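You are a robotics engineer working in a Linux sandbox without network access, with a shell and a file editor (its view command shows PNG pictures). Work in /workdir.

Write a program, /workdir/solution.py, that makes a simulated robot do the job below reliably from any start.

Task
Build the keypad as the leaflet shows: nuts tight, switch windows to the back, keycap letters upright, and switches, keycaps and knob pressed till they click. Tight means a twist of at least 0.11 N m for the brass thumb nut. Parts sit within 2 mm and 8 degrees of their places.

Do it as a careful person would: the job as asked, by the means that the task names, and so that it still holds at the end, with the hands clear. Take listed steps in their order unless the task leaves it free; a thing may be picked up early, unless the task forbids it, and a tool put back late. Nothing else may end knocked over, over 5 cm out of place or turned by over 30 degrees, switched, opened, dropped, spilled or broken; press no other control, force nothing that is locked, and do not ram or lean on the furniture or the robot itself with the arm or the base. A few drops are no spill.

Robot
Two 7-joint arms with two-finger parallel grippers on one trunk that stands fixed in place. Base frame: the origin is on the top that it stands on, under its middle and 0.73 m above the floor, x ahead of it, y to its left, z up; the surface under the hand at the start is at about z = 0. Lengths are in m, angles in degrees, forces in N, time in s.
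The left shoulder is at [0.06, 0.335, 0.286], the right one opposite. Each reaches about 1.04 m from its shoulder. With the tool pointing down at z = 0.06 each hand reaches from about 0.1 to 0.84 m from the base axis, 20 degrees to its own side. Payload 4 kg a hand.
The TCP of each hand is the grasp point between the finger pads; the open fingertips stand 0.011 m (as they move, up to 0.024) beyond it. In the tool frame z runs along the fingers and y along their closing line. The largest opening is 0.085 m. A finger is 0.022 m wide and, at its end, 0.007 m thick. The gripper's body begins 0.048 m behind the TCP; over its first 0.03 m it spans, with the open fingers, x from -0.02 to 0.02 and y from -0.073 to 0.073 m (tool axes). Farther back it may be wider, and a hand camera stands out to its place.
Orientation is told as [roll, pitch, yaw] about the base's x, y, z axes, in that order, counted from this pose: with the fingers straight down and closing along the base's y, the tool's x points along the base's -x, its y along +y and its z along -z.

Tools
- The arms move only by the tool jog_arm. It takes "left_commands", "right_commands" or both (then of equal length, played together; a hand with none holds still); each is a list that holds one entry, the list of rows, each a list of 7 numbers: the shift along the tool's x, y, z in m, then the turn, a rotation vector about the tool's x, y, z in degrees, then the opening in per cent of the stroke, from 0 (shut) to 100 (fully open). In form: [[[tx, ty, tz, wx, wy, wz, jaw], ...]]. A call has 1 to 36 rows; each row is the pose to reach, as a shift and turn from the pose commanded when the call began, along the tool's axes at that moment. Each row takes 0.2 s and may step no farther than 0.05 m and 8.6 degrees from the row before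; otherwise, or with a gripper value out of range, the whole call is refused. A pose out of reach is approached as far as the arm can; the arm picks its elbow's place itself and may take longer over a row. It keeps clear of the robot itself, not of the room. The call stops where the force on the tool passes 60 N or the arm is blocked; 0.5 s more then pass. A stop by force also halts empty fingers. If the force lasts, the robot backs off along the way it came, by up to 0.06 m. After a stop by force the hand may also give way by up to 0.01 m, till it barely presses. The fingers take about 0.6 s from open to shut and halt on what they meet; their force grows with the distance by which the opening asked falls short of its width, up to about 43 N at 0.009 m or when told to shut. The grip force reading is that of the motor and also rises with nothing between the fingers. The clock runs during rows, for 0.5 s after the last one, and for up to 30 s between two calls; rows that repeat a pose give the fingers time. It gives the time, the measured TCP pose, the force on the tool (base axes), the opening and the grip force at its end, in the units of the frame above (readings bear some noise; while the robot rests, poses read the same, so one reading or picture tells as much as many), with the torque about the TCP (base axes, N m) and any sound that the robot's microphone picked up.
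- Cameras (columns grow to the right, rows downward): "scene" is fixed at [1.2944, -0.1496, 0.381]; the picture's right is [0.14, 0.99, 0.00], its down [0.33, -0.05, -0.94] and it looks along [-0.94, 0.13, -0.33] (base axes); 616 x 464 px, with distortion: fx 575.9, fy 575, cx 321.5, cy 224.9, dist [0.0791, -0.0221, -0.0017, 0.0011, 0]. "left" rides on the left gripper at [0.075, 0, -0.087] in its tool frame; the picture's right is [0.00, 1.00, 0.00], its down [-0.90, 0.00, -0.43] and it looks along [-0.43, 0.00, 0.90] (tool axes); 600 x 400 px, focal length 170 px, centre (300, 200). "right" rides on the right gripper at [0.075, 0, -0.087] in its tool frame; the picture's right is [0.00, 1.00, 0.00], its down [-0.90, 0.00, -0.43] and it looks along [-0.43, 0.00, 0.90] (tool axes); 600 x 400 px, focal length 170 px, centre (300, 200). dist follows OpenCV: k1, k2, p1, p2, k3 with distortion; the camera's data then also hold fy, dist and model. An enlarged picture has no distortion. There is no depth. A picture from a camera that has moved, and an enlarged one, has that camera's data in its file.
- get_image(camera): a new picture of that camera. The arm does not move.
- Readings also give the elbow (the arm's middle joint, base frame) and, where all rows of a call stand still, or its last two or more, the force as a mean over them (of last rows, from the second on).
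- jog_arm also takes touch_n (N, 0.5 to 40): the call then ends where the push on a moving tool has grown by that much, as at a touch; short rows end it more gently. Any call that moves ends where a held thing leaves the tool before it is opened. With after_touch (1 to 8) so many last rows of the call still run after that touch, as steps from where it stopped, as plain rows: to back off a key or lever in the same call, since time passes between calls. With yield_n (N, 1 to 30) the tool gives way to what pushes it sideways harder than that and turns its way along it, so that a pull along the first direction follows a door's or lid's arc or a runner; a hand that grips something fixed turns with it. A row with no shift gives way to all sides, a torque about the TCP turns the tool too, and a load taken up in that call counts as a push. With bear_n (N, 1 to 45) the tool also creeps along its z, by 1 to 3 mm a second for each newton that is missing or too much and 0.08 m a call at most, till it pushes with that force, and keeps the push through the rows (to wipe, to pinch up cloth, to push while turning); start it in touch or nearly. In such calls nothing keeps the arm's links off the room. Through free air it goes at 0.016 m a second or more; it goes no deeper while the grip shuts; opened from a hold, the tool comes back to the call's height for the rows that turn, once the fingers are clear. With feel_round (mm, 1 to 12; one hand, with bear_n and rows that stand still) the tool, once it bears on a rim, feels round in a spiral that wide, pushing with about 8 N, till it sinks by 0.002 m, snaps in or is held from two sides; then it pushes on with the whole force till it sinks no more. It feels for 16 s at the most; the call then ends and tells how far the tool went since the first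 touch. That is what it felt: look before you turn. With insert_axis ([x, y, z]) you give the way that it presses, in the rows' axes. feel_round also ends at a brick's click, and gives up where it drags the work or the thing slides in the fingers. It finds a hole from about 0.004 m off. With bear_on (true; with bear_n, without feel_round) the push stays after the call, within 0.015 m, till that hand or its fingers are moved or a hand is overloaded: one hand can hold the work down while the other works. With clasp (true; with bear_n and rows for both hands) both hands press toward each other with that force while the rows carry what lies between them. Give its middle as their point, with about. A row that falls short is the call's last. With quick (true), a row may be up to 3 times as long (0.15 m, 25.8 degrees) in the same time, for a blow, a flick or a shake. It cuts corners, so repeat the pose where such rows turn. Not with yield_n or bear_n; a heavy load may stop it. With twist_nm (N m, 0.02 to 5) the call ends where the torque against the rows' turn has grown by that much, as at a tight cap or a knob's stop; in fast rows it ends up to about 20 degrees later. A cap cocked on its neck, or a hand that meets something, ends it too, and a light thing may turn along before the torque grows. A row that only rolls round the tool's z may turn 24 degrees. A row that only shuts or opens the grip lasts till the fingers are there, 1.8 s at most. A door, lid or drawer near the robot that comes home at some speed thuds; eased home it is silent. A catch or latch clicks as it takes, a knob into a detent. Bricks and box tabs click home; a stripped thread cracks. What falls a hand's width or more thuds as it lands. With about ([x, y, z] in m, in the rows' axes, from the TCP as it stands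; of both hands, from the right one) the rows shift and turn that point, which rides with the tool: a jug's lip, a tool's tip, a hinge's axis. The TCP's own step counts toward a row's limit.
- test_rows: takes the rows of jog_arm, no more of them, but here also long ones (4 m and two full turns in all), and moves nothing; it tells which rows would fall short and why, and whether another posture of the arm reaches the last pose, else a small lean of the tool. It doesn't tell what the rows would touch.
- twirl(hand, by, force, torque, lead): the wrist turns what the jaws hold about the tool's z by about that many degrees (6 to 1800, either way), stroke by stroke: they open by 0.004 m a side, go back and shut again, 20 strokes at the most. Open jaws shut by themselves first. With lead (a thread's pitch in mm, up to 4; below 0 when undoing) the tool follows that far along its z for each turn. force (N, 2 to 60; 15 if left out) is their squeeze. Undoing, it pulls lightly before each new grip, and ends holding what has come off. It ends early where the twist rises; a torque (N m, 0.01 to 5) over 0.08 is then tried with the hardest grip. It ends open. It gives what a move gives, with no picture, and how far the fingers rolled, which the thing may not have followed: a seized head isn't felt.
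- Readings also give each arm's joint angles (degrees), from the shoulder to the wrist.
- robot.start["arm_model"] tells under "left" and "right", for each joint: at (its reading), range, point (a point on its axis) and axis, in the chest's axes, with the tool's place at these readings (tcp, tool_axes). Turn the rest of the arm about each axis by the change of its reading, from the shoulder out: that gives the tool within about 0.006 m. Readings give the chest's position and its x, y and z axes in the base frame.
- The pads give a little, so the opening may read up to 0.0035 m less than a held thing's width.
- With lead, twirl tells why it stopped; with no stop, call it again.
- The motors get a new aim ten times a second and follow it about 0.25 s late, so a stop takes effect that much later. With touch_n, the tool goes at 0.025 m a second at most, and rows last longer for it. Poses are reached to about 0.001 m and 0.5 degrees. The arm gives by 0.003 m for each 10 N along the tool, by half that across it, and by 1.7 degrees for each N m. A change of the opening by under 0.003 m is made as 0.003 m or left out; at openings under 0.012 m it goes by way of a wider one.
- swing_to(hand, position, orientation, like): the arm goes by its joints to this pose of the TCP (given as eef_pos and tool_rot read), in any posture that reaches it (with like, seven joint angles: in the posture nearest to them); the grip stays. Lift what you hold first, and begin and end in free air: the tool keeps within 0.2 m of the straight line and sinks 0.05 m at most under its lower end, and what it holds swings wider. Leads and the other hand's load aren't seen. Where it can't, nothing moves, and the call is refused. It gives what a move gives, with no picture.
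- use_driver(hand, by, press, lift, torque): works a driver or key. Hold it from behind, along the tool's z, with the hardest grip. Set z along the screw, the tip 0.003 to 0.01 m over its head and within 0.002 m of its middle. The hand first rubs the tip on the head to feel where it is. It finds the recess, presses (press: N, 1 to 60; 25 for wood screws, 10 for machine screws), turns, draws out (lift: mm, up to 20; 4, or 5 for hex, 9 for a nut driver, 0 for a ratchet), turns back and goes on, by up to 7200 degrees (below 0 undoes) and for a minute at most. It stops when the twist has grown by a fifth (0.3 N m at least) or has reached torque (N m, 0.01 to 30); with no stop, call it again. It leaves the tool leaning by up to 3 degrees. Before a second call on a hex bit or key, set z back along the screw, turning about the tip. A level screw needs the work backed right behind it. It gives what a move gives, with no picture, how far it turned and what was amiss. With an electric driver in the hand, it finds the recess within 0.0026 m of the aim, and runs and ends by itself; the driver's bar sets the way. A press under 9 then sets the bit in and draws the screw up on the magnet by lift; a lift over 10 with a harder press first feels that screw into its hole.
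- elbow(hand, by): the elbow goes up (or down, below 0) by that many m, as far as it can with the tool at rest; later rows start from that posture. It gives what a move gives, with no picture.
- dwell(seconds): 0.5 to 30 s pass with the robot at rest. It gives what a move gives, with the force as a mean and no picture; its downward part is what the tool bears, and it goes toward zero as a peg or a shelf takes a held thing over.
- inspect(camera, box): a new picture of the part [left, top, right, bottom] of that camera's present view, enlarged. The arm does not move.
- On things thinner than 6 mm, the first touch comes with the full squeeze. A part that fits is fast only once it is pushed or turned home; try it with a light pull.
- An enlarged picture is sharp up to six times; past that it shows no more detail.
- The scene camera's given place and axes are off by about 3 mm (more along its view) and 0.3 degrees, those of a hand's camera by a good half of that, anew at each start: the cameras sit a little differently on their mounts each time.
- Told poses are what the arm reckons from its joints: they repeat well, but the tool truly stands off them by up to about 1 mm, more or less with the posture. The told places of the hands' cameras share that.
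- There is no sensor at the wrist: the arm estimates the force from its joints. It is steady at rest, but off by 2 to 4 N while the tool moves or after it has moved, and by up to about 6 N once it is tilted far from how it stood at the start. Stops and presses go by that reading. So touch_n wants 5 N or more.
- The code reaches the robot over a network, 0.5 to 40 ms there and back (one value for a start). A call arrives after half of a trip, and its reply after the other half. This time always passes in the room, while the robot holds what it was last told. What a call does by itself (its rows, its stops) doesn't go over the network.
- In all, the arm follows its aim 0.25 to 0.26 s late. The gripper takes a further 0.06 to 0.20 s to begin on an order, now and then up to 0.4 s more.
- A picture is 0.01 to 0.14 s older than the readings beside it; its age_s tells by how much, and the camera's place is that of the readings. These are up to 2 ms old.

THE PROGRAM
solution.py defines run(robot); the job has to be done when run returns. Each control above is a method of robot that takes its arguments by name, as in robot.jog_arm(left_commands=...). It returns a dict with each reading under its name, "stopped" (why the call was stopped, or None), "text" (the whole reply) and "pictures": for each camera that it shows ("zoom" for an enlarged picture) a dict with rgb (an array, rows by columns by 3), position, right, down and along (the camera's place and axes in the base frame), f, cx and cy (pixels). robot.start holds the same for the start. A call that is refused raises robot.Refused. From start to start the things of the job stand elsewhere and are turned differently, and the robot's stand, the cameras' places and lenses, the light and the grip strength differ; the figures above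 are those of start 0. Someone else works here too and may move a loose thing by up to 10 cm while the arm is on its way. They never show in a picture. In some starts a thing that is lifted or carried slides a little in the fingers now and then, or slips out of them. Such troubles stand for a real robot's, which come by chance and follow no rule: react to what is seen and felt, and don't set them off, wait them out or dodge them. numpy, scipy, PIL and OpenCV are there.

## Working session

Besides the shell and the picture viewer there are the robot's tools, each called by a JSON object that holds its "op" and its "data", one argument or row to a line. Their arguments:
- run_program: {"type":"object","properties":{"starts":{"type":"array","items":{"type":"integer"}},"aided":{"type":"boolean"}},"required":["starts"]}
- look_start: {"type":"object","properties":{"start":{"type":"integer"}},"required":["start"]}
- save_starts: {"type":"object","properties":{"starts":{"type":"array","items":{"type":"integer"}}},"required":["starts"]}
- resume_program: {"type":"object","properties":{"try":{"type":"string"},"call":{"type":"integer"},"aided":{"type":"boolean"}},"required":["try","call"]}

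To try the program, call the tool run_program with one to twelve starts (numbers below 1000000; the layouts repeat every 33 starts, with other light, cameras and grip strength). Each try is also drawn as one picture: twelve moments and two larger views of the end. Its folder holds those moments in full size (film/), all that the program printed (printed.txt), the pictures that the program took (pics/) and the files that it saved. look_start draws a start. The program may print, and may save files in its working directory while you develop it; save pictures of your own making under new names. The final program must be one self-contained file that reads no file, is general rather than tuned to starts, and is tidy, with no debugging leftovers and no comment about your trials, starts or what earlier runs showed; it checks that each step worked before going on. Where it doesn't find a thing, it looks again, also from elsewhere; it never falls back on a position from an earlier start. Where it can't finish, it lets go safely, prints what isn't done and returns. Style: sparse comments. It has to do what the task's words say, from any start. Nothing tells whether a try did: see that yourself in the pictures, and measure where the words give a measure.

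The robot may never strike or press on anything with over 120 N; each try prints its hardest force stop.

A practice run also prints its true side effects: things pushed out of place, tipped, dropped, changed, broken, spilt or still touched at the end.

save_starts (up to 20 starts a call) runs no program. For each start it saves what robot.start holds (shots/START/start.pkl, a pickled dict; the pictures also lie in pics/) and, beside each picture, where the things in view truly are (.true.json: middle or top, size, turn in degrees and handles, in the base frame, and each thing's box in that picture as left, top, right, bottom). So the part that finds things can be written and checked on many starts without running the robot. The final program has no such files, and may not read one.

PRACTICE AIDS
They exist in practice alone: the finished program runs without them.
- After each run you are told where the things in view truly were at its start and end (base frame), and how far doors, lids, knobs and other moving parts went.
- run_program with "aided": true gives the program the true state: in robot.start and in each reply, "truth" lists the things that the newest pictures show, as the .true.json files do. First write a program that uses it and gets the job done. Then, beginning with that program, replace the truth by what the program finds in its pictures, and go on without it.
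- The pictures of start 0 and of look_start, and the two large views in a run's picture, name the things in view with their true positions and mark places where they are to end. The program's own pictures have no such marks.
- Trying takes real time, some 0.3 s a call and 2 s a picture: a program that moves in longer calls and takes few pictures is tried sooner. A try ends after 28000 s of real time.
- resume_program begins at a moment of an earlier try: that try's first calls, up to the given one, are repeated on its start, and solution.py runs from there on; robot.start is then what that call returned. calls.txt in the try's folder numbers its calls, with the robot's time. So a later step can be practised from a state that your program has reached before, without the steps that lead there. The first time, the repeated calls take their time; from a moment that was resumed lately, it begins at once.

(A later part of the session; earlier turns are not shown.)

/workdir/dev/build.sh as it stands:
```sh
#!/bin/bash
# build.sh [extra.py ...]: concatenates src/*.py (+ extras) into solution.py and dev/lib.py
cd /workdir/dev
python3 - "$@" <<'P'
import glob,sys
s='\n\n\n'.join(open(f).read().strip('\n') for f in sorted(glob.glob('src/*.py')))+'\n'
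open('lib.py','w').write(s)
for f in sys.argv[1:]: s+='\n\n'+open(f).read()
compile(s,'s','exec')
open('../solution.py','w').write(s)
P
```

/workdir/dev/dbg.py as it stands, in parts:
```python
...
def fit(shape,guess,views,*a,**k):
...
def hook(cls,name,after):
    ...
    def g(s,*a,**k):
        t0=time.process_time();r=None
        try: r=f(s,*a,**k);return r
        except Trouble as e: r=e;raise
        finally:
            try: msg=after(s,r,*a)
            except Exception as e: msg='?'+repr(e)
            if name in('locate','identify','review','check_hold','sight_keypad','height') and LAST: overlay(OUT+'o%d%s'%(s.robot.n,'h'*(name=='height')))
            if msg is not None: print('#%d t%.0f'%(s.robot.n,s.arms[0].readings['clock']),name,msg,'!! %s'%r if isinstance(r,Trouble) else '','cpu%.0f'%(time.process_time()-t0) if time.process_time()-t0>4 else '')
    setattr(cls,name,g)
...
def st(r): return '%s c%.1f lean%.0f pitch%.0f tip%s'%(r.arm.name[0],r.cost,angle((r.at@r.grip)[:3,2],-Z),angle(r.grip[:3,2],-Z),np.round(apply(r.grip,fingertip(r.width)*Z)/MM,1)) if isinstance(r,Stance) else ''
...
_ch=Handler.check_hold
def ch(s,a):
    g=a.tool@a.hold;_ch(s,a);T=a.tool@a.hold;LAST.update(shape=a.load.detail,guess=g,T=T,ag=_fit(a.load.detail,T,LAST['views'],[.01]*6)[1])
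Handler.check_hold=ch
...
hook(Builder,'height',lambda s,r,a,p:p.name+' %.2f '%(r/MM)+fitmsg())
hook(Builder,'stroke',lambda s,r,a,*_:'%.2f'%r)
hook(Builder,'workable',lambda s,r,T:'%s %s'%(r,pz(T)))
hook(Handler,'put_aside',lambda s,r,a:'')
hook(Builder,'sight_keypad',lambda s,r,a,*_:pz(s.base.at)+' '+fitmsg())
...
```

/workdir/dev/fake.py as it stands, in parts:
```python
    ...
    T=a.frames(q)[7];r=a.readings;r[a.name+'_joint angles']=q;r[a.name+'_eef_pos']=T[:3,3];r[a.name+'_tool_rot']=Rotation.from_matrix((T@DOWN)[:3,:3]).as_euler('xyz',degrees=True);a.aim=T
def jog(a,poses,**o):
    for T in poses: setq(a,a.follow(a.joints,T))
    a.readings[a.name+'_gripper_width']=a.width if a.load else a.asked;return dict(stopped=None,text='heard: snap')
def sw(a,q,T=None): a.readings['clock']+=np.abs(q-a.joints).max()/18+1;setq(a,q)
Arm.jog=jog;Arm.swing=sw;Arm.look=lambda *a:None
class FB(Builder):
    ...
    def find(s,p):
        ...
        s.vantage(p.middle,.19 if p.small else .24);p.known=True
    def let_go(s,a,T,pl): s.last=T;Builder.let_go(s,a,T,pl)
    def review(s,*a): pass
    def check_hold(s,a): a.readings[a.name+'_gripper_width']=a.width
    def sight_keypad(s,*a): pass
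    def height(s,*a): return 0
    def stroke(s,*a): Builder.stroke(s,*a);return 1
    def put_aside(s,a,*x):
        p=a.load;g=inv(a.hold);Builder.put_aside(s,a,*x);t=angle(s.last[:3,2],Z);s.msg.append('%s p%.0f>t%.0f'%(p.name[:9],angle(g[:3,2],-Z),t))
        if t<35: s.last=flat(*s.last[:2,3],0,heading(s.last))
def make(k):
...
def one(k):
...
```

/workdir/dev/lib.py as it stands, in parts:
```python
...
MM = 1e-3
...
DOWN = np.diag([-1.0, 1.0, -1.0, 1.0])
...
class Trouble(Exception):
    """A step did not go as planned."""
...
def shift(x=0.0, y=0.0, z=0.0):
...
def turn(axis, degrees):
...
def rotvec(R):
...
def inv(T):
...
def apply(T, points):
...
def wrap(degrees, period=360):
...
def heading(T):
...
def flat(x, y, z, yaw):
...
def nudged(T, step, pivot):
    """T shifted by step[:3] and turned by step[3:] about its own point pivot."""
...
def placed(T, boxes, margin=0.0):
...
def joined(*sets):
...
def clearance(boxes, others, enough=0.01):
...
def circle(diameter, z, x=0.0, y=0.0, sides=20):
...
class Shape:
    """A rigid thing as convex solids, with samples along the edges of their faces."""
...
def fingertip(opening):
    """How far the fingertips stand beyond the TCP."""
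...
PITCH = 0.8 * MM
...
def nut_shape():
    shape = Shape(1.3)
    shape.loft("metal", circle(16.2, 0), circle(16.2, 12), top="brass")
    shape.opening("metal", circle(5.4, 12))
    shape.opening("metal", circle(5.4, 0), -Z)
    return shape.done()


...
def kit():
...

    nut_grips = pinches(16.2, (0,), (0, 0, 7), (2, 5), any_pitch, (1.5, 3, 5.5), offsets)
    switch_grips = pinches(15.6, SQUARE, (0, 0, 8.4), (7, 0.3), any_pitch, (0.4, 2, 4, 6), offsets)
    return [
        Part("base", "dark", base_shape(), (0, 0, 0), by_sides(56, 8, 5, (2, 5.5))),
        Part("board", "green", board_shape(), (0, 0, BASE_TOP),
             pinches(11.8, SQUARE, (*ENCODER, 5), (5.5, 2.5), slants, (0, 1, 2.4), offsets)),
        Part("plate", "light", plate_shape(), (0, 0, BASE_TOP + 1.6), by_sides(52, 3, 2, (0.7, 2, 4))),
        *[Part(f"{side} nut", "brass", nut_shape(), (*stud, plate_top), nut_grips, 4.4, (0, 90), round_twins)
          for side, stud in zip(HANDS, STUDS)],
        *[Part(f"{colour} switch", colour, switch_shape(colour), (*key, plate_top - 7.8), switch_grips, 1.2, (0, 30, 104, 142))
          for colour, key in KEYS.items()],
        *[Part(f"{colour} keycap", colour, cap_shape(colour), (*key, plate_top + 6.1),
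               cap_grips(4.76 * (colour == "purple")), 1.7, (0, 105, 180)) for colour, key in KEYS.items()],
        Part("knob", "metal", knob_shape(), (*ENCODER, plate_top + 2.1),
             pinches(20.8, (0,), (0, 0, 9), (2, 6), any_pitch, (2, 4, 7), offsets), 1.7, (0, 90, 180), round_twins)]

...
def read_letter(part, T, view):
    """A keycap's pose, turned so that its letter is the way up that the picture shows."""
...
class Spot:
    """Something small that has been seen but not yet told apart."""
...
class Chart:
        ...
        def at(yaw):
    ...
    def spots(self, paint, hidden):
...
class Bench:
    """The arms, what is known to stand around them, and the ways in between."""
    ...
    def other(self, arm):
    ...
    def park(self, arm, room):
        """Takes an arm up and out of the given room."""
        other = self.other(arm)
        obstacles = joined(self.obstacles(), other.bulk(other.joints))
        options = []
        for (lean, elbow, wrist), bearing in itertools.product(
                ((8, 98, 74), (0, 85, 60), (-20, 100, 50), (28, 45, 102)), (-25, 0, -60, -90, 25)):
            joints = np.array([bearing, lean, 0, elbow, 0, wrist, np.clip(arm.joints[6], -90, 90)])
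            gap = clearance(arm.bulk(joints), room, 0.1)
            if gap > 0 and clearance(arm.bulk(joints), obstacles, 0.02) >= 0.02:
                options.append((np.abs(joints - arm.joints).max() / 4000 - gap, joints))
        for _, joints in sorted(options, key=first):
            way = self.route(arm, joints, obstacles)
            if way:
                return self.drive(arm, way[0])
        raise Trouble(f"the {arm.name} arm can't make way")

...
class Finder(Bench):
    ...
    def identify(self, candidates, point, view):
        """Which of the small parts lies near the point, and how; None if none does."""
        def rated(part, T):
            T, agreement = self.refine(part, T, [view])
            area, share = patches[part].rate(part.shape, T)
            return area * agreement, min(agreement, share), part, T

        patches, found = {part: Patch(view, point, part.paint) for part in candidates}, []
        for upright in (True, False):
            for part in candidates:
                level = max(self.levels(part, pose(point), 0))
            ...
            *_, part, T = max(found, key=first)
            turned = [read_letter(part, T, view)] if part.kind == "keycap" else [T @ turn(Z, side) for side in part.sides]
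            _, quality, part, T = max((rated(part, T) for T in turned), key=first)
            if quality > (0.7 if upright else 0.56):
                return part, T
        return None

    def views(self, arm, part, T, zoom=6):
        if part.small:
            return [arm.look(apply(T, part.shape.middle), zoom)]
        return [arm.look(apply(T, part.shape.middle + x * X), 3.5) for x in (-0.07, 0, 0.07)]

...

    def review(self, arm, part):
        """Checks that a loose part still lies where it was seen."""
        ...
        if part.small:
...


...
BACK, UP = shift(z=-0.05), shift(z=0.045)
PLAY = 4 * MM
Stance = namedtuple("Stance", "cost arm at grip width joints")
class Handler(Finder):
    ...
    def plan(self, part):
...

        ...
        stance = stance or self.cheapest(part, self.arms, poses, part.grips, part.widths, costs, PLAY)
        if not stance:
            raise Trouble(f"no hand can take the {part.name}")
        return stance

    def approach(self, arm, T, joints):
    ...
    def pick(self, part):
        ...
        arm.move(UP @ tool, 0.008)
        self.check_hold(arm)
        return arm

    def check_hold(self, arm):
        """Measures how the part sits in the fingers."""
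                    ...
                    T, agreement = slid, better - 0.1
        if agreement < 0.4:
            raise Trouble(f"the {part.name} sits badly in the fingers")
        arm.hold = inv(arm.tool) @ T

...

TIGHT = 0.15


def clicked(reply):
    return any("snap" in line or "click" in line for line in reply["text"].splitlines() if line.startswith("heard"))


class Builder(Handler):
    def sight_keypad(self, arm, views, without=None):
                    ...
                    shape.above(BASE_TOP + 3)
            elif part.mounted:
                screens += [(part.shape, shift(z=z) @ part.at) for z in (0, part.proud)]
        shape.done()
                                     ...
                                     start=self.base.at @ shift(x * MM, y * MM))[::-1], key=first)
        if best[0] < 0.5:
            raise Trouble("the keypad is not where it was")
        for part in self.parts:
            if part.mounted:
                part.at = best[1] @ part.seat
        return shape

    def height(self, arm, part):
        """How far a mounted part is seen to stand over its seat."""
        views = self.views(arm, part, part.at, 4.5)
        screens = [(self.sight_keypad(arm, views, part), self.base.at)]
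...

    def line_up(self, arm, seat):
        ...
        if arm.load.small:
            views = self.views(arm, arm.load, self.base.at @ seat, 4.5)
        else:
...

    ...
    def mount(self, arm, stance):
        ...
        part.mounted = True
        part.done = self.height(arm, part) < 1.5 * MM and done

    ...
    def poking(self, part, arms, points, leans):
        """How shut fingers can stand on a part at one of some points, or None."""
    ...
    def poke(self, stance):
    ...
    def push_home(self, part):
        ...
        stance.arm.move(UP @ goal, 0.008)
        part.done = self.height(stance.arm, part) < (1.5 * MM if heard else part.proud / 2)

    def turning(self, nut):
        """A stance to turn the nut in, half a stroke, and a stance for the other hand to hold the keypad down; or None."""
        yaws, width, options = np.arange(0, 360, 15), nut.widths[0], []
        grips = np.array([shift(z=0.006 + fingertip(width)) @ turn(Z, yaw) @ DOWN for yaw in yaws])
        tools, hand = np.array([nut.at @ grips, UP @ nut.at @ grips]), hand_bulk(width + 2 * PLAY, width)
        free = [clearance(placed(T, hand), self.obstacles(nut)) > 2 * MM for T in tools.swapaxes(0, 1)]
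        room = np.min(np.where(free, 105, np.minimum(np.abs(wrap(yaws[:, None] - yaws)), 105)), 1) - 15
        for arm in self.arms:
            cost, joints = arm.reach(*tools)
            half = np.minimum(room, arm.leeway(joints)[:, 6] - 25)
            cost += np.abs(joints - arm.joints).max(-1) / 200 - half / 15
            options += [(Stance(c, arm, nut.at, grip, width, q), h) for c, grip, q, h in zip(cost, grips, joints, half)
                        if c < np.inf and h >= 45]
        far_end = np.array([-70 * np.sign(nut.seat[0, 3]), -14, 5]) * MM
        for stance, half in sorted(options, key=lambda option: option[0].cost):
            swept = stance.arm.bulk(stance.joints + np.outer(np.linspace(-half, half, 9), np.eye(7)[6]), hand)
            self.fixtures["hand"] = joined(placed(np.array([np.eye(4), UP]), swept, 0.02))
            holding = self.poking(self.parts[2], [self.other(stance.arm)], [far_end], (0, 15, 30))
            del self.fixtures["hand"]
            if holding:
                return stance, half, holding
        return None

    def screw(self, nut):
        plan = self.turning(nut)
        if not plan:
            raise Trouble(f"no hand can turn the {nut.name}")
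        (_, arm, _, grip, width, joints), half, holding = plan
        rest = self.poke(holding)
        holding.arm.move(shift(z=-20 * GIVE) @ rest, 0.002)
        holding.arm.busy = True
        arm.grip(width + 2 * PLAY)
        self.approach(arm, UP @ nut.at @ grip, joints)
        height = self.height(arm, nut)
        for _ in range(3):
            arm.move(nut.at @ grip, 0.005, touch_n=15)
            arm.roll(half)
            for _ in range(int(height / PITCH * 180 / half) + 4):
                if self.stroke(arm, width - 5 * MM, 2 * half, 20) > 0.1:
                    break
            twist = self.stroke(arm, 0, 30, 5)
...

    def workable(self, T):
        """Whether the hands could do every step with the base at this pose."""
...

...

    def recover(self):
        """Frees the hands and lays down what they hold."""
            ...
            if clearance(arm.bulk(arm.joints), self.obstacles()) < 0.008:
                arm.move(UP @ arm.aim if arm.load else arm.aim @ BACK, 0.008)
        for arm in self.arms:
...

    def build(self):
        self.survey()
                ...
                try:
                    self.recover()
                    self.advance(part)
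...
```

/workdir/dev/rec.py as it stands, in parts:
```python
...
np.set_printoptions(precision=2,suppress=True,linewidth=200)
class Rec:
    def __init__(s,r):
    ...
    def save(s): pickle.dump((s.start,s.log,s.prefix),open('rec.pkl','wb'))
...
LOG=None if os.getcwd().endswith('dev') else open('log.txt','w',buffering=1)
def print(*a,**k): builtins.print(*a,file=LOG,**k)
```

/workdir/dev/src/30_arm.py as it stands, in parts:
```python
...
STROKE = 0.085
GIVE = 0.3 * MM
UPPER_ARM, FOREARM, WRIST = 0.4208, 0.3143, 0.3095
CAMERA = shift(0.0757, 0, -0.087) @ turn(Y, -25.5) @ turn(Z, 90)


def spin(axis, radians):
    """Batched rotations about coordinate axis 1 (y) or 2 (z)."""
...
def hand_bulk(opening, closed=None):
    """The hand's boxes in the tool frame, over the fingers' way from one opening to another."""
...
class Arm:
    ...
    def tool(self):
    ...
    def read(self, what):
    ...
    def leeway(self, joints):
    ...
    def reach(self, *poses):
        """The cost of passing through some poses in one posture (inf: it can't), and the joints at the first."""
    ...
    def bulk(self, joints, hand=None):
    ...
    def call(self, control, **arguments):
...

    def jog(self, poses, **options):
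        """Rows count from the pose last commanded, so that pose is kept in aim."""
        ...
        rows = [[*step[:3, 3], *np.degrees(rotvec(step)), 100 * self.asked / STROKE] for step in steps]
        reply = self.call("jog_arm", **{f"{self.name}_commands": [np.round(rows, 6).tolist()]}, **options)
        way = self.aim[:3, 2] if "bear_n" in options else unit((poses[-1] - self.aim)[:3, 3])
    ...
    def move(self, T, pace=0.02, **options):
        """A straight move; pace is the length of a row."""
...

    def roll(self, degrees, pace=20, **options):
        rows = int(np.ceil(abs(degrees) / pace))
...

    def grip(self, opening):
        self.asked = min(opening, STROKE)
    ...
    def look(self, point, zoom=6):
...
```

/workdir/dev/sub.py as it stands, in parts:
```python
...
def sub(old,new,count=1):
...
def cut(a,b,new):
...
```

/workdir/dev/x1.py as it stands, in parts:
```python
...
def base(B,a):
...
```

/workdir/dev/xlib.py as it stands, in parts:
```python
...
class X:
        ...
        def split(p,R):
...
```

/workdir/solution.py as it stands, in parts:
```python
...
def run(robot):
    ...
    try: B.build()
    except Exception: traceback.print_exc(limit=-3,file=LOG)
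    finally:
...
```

View /tmp/m.png

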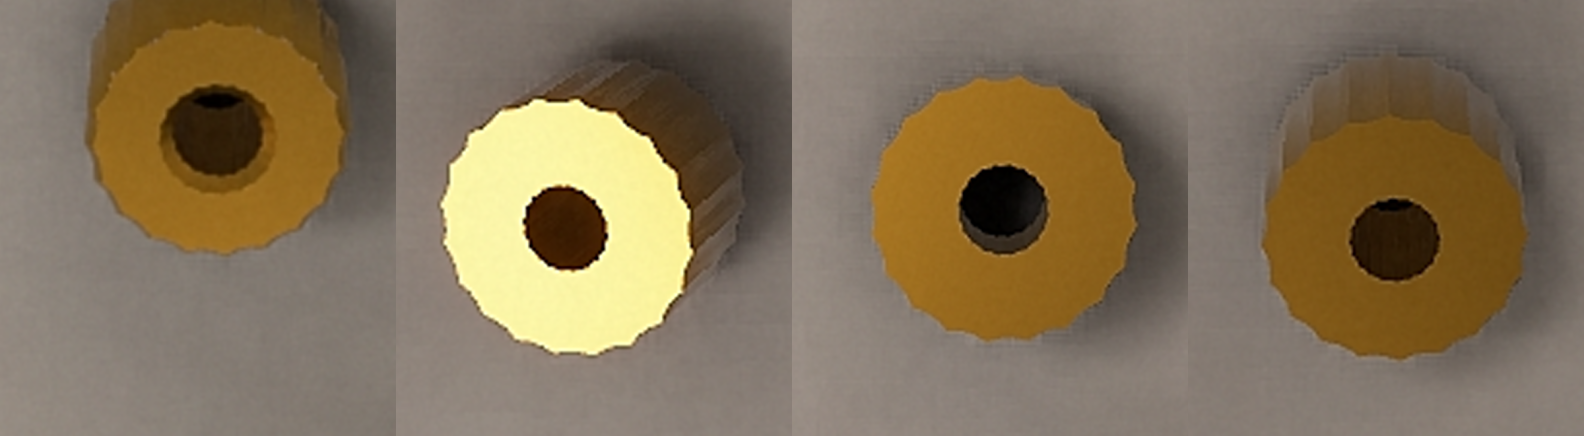

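```bash
cd /workdir/dev && cat sub.py && cat > /tmp/e.py <<'E'
from sub import *
sub('''circle(16.2, 0), circle(16.2, 12), top="brass")''','''circle(15.85, 0), circle(15.85, 12), top="brass")''')
sub('''shape.opening("metal", circle(5.4, 0), -Z)''','''shape.opening("metal", circle(7.4, 0), -Z)''')
sub('''nut_grips, 4.4, (0, 90), round_twins)''','''nut_grips, 4.4, (0, 90, 180), round_twins)''')
sub('''            turned = [read_letter(part, T, view)] if part.kind == "keycap" else [T @ turn(Z, side) for side in part.sides]
''','''            turned = [read_letter(part, T, view)] if part.kind == "keycap" else [T @ turn(Z, side) for side in part.sides]
            if len(part.twins) > 1:
                turned.insert(0, nudged(T, np.r_[0, 0, 0, np.pi * T[:3, 0]], part.shape.middle))
''')
cut('''    def jog(self, poses, **options):''','''        reply = self.call("jog_arm"''','''    def jog(self, poses, openings=None, **options):
        """Rows count from the pose last commanded, so that pose is kept in aim."""
        rows = [[*step[:3, 3], *np.degrees(rotvec(step)), 100 * opening / STROKE]
                for step, opening in zip(inv(self.aim) @ poses, openings or itertools.repeat(self.asked))]
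''')
cut('''    def roll(self, degrees, pace=20, **options):''','''    def grip(self''','''    def rolled(self, degrees):
        return [self.aim @ turn(Z, a) for a in np.linspace(0, degrees, int(abs(degrees) / 23) + 2)]

    def roll(self, degrees):
        return self.jog(self.rolled(degrees)[1:])

    def spin(self, degrees, opening):
        """Two quick strokes that turn what stands between the fingers."""
        way = self.rolled(degrees)
        return self.jog((way + way[::-1]) * 2, ([opening] * len(way) + [self.asked] * len(way)) * 2)

    def tighten(self, degrees):
        """One stroke with feeling; tells whether the twist rose to TIGHT."""
        start = self.aim
        reply = self.call("twirl", hand=self.name, by=float(degrees), lead=PITCH / MM, torque=TIGHT)
        self.aim = self.tool
        self.roll(heading(inv(self.aim) @ start))
        return "torque asked" in reply["text"]

''')
sub('''GIVE = 0.3 * MM
''','''GIVE = 0.3 * MM
TIGHT = 0.16
''')
sub('''TIGHT = 0.15


def clicked''','''def clicked''')
sub('''def spin(axis, radians):''','''def about(axis, radians):''')
s=open('src/30_arm.py').read().replace(' spin(2',' about(2').replace(' spin(1',' about(1').replace('(spin(2','(about(2');open('src/30_arm.py','w').write(s)
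# holds
sub('''        self.check_hold(arm)
        return arm
''','''        self.check_hold(arm)
        return arm
''')
sub('''    def check_hold(self, arm):''','''    def check_hold(self, arm, least=0.4):''')
sub('''        if agreement < 0.4:
            raise Trouble(f"the {part.name} sits badly in the fingers")
        arm.hold = inv(arm.tool) @ T''','''        if agreement < least:
            raise Trouble(f"the {part.name} sits badly in the fingers")
        arm.hold = inv(arm.tool) @ T''')
sub('''        self.check_hold(arm)
        arm.move(shift(z=-0.5 * MM)''','''        self.check_hold(arm, 0)
        arm.move(shift(z=-0.5 * MM)''')
sub('''        if not stance:
            raise Trouble(f"no hand can take the {part.name}")''','''        if not stance:
            self.forget(part)
            raise Trouble(f"no hand can take the {part.name}")''')
cut('''        if part.small:
            part.at, part.missed_at = None, part.middle''','''    def let_go''','''        self.forget(part)

''')
sub('''    def review(self, arm, part):''','''    def forget(self, part):
        """Has a loose part looked at anew before it is handled."""
        part.missed_at, part.known = part.middle, False
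        if part.small:
            self.spots.append(Spot(part.middle, "yellow" if part.paint == "brass" else part.paint, 9))
            part.at = None

    def review(self, arm, part):''')
# keypad
sub('''        if best[0] < 0.5:
            raise Trouble("the keypad is not where it was")
        for part in self.parts:
            if part.mounted:
                part.at = best[1] @ part.seat
        return shape
''','''        self.base.known = best[0] > 0.5
        if not self.base.known:
            raise Trouble("the keypad is not where it was")
        self.set_keypad(best[1])
        return shape

    def set_keypad(self, T):
        for part in self.parts:
            if part.mounted:
                part.at = None if T is None else T @ part.seat

    def find_keypad(self):
        top, T = [part for part in self.parts[:3] if part.mounted][-1], self.base.at
        self.set_keypad(None)
        top.at, top.known = T @ top.seat, False
        try:
            self.find(top)
            T, self.base.known = flat(*top.at[:2, 3], 0, heading(top.at)), True
        finally:
            self.set_keypad(T)

    def seat_views(self, arm, part):
        return [arm.look(apply(self.base.at, point), zoom) for point, zoom in ((part.seat[:3, 3], 5), (0.02 * Z, 3))]
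''')
cut('''        views = self.views(arm, part, part.at, 4.5)''','''        if agreement < 0.4:
            raise part.missing''','''        views = self.seat_views(arm, part)
        screens = [(self.sight_keypad(arm, views, part), self.base.at)]
        fits = [fit(part.detail, shift(z=z) @ part.at, views, (0.2, 1, 2, 0.5, 0.5, 2), 1.5 * MM, arm.tool[:3, :3], screens)
                for z in np.linspace(0, part.proud, 3)]
        T, agreement = max(fits, key=itemgetter(1))
''')
sub('''views = self.views(arm, arm.load, self.base.at @ seat, 4.5)''','''views = self.seat_views(arm, arm.load)''')
sub('''    def views(self, arm, part, T, zoom=6):
        if part.small:
            return [arm.look(apply(T, part.shape.middle), zoom)]''','''    def views(self, arm, part, T):
        if part.small:
            return [arm.look(apply(T, part.shape.middle))]''')
sub('''part.done = self.height(arm, part) < 1.5 * MM and done''','''part.done = self.height(arm, part) < SEATED and done''')
sub('''< (1.5 * MM if heard else part.proud / 2)''','''< (SEATED if heard else part.proud / 2)''')
sub('''def clicked''','''SEATED = 2.3 * MM


def clicked''')
cut('''    def turning(self, nut):''','''    def workable''','''    def turning(self, nut):
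        """A stance to turn the nut in, half a stroke, and a stance in which the other hand bars the keypad's way."""
        yaws, width, options, obstacles = np.arange(0, 360, 15), nut.widths[0], [], self.obstacles(nut)
        grips = np.array([shift(z=0.006 + fingertip(width)) @ turn(Z, yaw) @ DOWN for yaw in yaws])
        tools, hand = np.array([nut.at @ grips, UP @ nut.at @ grips]), hand_bulk(width + 2 * PLAY, width)
        free = [clearance(placed(T, hand), obstacles) > 2 * MM for T in tools.swapaxes(0, 1)]
        room = np.min(np.where(free, 90, np.minimum(np.abs(wrap(yaws[:, None] - yaws)), 90)), 1) - 15
        for arm, most in itertools.product(self.arms, (75, 45)):
            cost, joints = arm.reach(*tools)
            half = np.minimum(np.minimum(room, most), arm.leeway(joints)[:, 6] - 25)
            cost += np.abs(joints - arm.joints).max(-1) / 200 - half / 10
            options += [(Stance(c, arm, nut.at, grip, width, q), h) for c, grip, q, h in zip(cost, grips, joints, half)
                        if c < np.inf and h >= 45]
        beside = [np.sign(nut.seat[0, 3]) * np.array([-x, y, 0]) * MM + 4 * MM * Z for x in (72, 40) for y in (41, 47)]
        for stance, half in sorted(options, key=lambda option: option[0].cost):
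            swept = stance.arm.bulk(stance.joints + np.outer(np.linspace(-half, half, 7), np.eye(7)[6]), hand)
            self.fixtures["hand"] = joined(placed(np.array([np.eye(4), UP]), swept, 0.02))
            barring = self.poking(self.base, [self.other(stance.arm)], beside, (15, 30, 45))
            del self.fixtures["hand"]
            if barring:
                return stance, half, barring
        return None

    def screw(self, nut):
        plan = self.turning(nut)
        if not plan:
            raise Trouble(f"no hand can turn the {nut.name}")
        (_, arm, _, grip, width, joints), half, barring = plan
        self.poke(barring)
        barring.arm.busy = True
        arm.grip(width + 2 * PLAY)
        self.approach(arm, UP @ nut.at @ grip, joints)
        to_go = 360 * (min(self.height(arm, nut), nut.proud) / PITCH + 0.5)
        arm.roll(-half)
        arm.move(nut.at @ grip @ turn(Z, -half), 0.005, touch_n=15)
        tight = False
        while not tight and to_go > -1080:
            if to_go > 0:
                arm.spin(2 * half, width - 5 * MM)
            else:
                tight = arm.tighten(2 * half)
            to_go -= half * (4 if to_go > 0 else 2)
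            self.sight_keypad(arm, self.seat_views(arm, nut))
            arm.move(nut.at @ grip @ turn(Z, -half))
        arm.move(UP @ arm.aim)
        nut.done = self.height(arm, nut) < SEATED and tight
        barring.arm.move(UP @ barring.arm.aim, 0.008)
        barring.arm.busy = False

''')
sub('''        if part.mounted:
            return self.screw''','''        if self.base.mounted and not self.base.known:
            self.find_keypad()
        if part.mounted:
            return self.screw''')
sub('''                arm.move(UP @ arm.aim if arm.load else arm.aim @ BACK, 0.008)''','''                if not arm.load and arm.opening > arm.asked + 2 * MM:
                    arm.grip(arm.opening + PLAY)
                arm.move(UP @ arm.aim if arm.load else arm.aim @ BACK, 0.008)''')
E
python3 - < /tmp/e.py && python3 - <<'E'
s=open('dbg.py').read()
s=s.replace("hook(Builder,'stroke',lambda s,r,a,*_:'%.2f'%r)\n","""hook(Builder,'turning',lambda s,r,n:'%s half%.0f / %s'%(st(r[0]),r[1],st(r[2])) if r and n.mounted else None)
_ti=Arm.tighten
def ti(s,d):
    r=_ti(s,d);print('#%d'%s.robot.n,'  twirl',[l[:70] for l in s.robot.log[-2][2]['text'].split('\\n') if not l.startswith(('left','right','chest','clock'))]);return r
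Arm.tighten=ti
""").replace("def ch(s,a):\n    g=a.tool@a.hold;_ch(s,a)","def ch(s,a,*x):\n    g=a.tool@a.hold;_ch(s,a,*x)").replace("lambda s,r,a:'')","lambda s,r,a,*_:'')")
s=s.replace("print('#%d t%.0f'%(s.robot.n,s.arms[0].readings['clock'])","print('#%d t%.0f/%.0f'%(s.robot.n,s.arms[0].readings['clock'],time.time()-T0)")
open('dbg.py','w').write(s)
s=open('rec.py').read()
s=s.replace("            s.n+=1\n","            s.n+=1\n            if time.time()-T0>LIMIT: raise TimeUp()\n").replace("class Rec:","T0=time.time();LIMIT=2700\nclass TimeUp(BaseException): pass\nclass Rec:")
open('rec.py','w').write(s)
s=open('e.py').read().replace("except Exception:","except (Exception,TimeUp):");open('e.py','w').write(s)
s=open('fake.py').read().replace("def jog(a,poses,**o)","def jog(a,poses,op=None,**o)").replace("    def stroke(s,*a): Builder.stroke(s,*a);return 1\n","").replace("Arm.look=lambda *a:None","Arm.look=lambda *a:None;Arm.tighten=lambda *a:True").replace("def check_hold(s,a)","def check_hold(s,a,*x)").replace("    def review(","    def forget(s,p): p.known=False\n    def review(").replace("if t<35: s.last=","if t<35: p.at=")
open('fake.py','w').write(s)
E
bash build.sh rec.py dbg.py e.py && OMP_NUM_THREADS=1 timeout 550 python3 - < wk.py | cut -c1-90
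```

```text
import glob
def sub(old,new,count=1):
    hits=[f for f in glob.glob('/workdir/dev/src/*.py') if old in open(f).read()]
    assert len(hits)==1,(hits,old)
    s=open(hits[0]).read();assert count==0 or s.count(old)==count,(s.count(old),old)
    open(hits[0],'w').write(s.replace(old,new))
def cut(a,b,new):
    hits=[f for f in glob.glob('/workdir/dev/src/*.py') if a in open(f).read()]
    assert len(hits)==1,(hits,a)
    s=open(hits[0]).read();assert s.count(a)==1,a;i=s.index(a);j=s.index(b,i+1) if b else len(s)
    open(hits[0],'w').write(s[:i]+new+s[j:])
0 base [ 0.44 -0.01] y-15 lr lr lr(l75 l30) lr(l75 l15) lr lr lr lr lr lr lr lr lr lr lr c
1 base [0.56 0.11] y-167 lr lr l(l75 l15) lr(l75 l45) lr lr lr lr lr lr lr lr lr lr lr cpu
2 base [ 0.62 -0.12] y164 r lr r(r75 l15) lr(l75 l30) lr lr lr lr lr r lr lr lr lr r cpu2
3 base [0.1  0.13] y-105 r r r(NONE) --(NONE) r r r -- -- r r r -- -- r cpu4
4 base [ 0.21 -0.01] y-115 lr lr lr(NONE) lr(l75 l45) lr lr lr lr lr lr lr lr lr lr lr cpu
5 base [ 0.21 -0.16] y16 l lr l(l75 l30) lr(r45 l15) l l l l lr l l l l lr l cpu20
6 base [0.24 0.15] y165 lr lr lr(NONE) r(r75 l30) lr lr r lr r lr lr r lr r lr cpu23
7 base [ 0.49 -0.06] y4 lr lr lr(l75 l30) lr(r75 l15) lr lr lr lr lr lr lr lr lr lr lr cpu
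8 base [0.68 0.18] y-36 l l l(l75 l30) l(NONE) l l l l l l l l l l l cpu6
9 base [0.17 0.14] y92 lr lr lr(r75 l45) r(NONE) r r r r r r r r r r lr cpu4
10 base [0.14 0.15] y26 -- r r(r75 l30) r(r75 l30) r r r r r r r r r r r cpu3
11 base [ 0.48 -0.1 ] y-82 lr lr lr(l75 l30) lr(r75 l15) lr lr lr lr lr lr lr lr lr lr lr 
12 base [0.34 0.08] y9 lr lr lr(r75 l45) lr(r75 l15) lr lr lr lr lr lr lr lr lr lr lr cpu1
13 base [0.26 0.08] y-125 lr lr lr(l75 l15) lr(r75 l30) lr lr lr lr lr lr lr lr lr lr lr c
14 base [0.46 0.02] y-176 lr lr lr(r75 l15) lr(l75 l30) lr lr lr lr lr lr lr lr lr lr lr c
15 base [ 0.29 -0.11] y0 lr lr lr(l75 l45) lr(l75 l15) lr lr lr lr lr lr lr lr lr lr lr cp
16 base [ 0.6  -0.02] y-120 lr lr lr(l75 l15) lr(r75 l30) lr lr lr lr lr lr lr lr lr lr lr
17 base [0.32 0.11] y-25 lr lr lr(l75 l30) lr(r75 l30) lr lr lr lr lr lr lr lr lr lr lr cp
18 base [0.43 0.08] y-102 lr lr lr(r75 l30) lr(r75 l30) lr lr lr lr lr lr lr lr lr lr lr c
19 base [0.51 0.01] y-179 lr lr lr(l75 l15) lr(l75 l30) lr lr lr lr lr lr lr lr lr lr lr c
20 base [0.3  0.24] y-44 r lr r(NONE) lr(r75 l45) r lr lr lr lr r lr lr lr lr r cpu15
21 base [ 0.26 -0.14] y-9 lr lr l(l75 l30) lr(l75 l15) lr lr lr lr lr lr lr lr lr lr lr cp
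22 base [0.61 0.01] y-179 lr lr lr(l75 l45) lr(NONE) lr lr lr lr lr lr lr lr lr lr lr cpu2
23 base [ 0.78 -0.2 ] y158 -- r --(NONE) r(NONE) -- r r r r -- -- r r r -- cpu4
24 base [ 0.1  -0.04] y-91 -- -- --(NONE) l(l75 l45) -- -- -- -- -- -- -- -- -- -- -- cpu8
25 base [0.23 0.27] y-151 r r r(NONE) r(r70 l45) r r r r r r r r r r r cpu8
26 base [ 0.23 -0.01] y-34 lr lr lr(l75 l45) lr(r75 l15) lr lr lr lr lr lr lr lr lr lr lr 
27 base [ 0.36 -0.24] y-146 lr lr lr(r75 l15) l(NONE) lr lr lr lr lr lr lr lr lr lr lr cpu
28 base [0.38 0.14] y-108 lr lr lr(l75 l30) lr(r75 l30) lr lr lr lr lr lr lr lr lr lr lr c
29 base [0.6  0.01] y-97 lr lr lr(l75 l30) lr(r75 l30) lr lr lr lr lr lr lr lr lr lr lr cp
30 base [0.43 0.15] y-8 lr lr lr(l75 l30) lr(r75 l30) lr lr lr lr lr lr lr lr lr lr lr cpu
31 base [ 0.36 -0.04] y-170 lr lr lr(l75 l15) lr(l75 l30) lr lr lr lr lr lr lr lr lr lr lr
32 base [0.21 0.09] y120 lr lr lr(r75 l30) r(NONE) lr lr lr lr r lr lr lr lr r lr cpu14
```

```bash
cd /workdir/dev && cat > e.py <<'E'
def run(robot):
    B=Builder(Rec(robot))
    if os.getcwd().split('start')[-1] in ('0','1','13','28'):
        adv=B.advance
        def advance(p):
            if p.kind=='nut': p.done=True;p.detail=Shape(0)
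            else: adv(p)
        B.advance=advance
    try: B.build()
    except (Exception,TimeUp): traceback.print_exc(limit=-3,file=LOG)
    finally:
        print('NOT DONE',[p.name for p in B.parts if not p.done][:2]);B.robot.save()
E
bash build.sh rec.py dbg.py e.py; OMP_NUM_THREADS=1 timeout 560 python3 - 31 0 1 13 28 12 2 30 < fake.py
```

```text
31 cpu8 sw263 [] ['blue swit p0>t0']
0 cpu22 sw329 [] ["green switch: the right arm can't make way", 'blue swit p100>t104', 'blue swit p70>t15', 'red keyca p10>t0']
1 cpu11 sw276 [] ['blue keyc p170>t105', 'blue keyc p80>t15']
13 cpu23 sw355 [] ['board p20>t0', 'blue swit p70>t15']
28 cpu16 sw313 [] ['green key p20>t0', 'purple ke p0>t0']
12 cpu9 sw272 [] []
2 cpu11 sw268 [] ['left nut p20>t0']
30 cpu10 sw112 ['yellow switch'] ["yellow switch: the right arm can't make way"]
```

```bash
cd /workdir/dev && cat > /tmp/a.py <<'E'
from fake import *
pk=Bench.park
class Stop(BaseException): pass
def park(s,a,room):
    try: pk(s,a,room)
    except Trouble:
        o=s.other(a);print(a.name,a.joints.round(),a.tool[:3,3],a.tool[:3,2],'other',o.joints.round(),o.tool[:3,3],o.tool[:3,2],'gap',clearance(a.bulk(a.joints),o.bulk(o.joints),.1),{n:round(clearance(a.bulk(a.joints),b,.1),3) for n,b in s.fixtures.items()})
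        for (lean, elbow, wrist) in ((8, 98, 74), (0, 85, 60), (-20, 100, 50), (28, 45, 102)):
            print([(round(clearance(a.bulk(q),room,.1),3).item(),round(clearance(a.bulk(q),joined(s.obstacles(),o.bulk(o.joints)),.1),3).item()) for b in (-25, 0, -60, -90, 25) for q in [np.array([b,lean,0,elbow,0,wrist,0.])]])
        raise Stop
Bench.park=park
for k in (30,0):
    try: one(k)
    except Stop: pass
E
OMP_NUM_THREADS=1 python3 - < /tmp/a.py
```

```text
right [ 25.   8.   0.  98.   0.  74. -22.] [ 0.39 -0.18  0.31] [-0.  0. -1.] other [ 41.  64.  -0.  42.   0.  74. 125.] [ 0.57 -0.12  0.08] [ 0. -0. -1.] gap 0.018746848301557352 {'robot': np.float64(0.042), 'leaflet': np.float64(0.1), 'wall': np.float64(0.033)}
[(0.1, -0.142), (0.1, 0.014), (0.1, -0.289), (0.1, -0.329), (0.008, 0.008)]
[(0.1, -0.181), (0.1, 0.015), (0.1, -0.324), (0.1, -0.329), (0.0, 0.0)]
[(0.1, -0.138), (0.1, 0.015), (0.1, -0.28), (0.1, -0.296), (0.087, -0.038)]
[(0.1, -0.206), (0.1, 0.015), (0.1, -0.399), (0.1, -0.45), (-0.042, -0.042)]
right [ 67.  41.  -3. 104.  50.  43. -34.] [0.37 0.05 0.08] [ 0.48 -0.13 -0.87] other [  47.   49.   19.   74.  -16.   60. -132.] [ 0.52 -0.03  0.1 ] [ 0. -0. -1.] gap 0.016200008477753436 {'robot': np.float64(0.042)}
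[(0.1, 0.042), (0.1, 0.042), (0.1, 0.042), (0.1, 0.042), (0.039, 0.039)]
[(0.1, 0.042), (0.1, 0.042), (0.1, 0.042), (0.1, 0.042), (0.042, 0.042)]
[(0.1, 0.042), (0.1, 0.042), (0.1, 0.042), (0.1, 0.042), (0.1, 0.042)]
[(0.1, 0.042), (0.1, 0.042), (0.1, 0.042), (0.1, 0.042), (0.01, 0.01)]
```

```bash
cd /workdir/dev && cat > /tmp/e.py <<'E'
from sub import *
sub('''(-25, 0, -60, -90, 25)):''','''(-25, 0, -60, -90, 12, 25)):''')
sub('''clearance(arm.bulk(joints), obstacles, 0.02) >= 0.02:
                options.append''','''clearance(arm.bulk(joints), obstacles, 0.012) >= 0.012:
                options.append''')
sub('''        barring.arm.move(UP @ barring.arm.aim, 0.008)
        barring.arm.busy = False
''','')
cut('''    def recover(self):''','''    def build''','''    def free_hands(self):
        """Draws the hands back from the work and from each other, and lays down what they hold."""
        for arm in sorted(self.arms, key=lambda arm: arm.busy):
            if arm.busy or clearance(arm.bulk(arm.joints), self.obstacles()) < 0.008:
                if not arm.load and arm.opening > arm.asked + 2 * MM:
                    arm.grip(arm.opening + PLAY)
                arm.move(UP @ arm.aim if arm.load or arm.busy else arm.aim @ BACK, 0.008)
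            arm.busy, other = False, self.other(arm)
            if other.busy:
                self.park(arm, placed(UP @ UP, other.bulk(other.joints)))
        for arm in self.arms:
            if arm.load:
                self.put_aside(arm)

''')
sub('self.recover()','self.free_hands()')
E
python3 - < /tmp/e.py; bash build.sh rec.py dbg.py e.py; OMP_NUM_THREADS=1 timeout 560 python3 - 0 30 < fake.py
```

```text
0 cpu13 sw336 [] ['blue swit p100>t104', 'blue swit p70>t15', 'red keyca p10>t0']
30 cpu16 sw250 [] []
```

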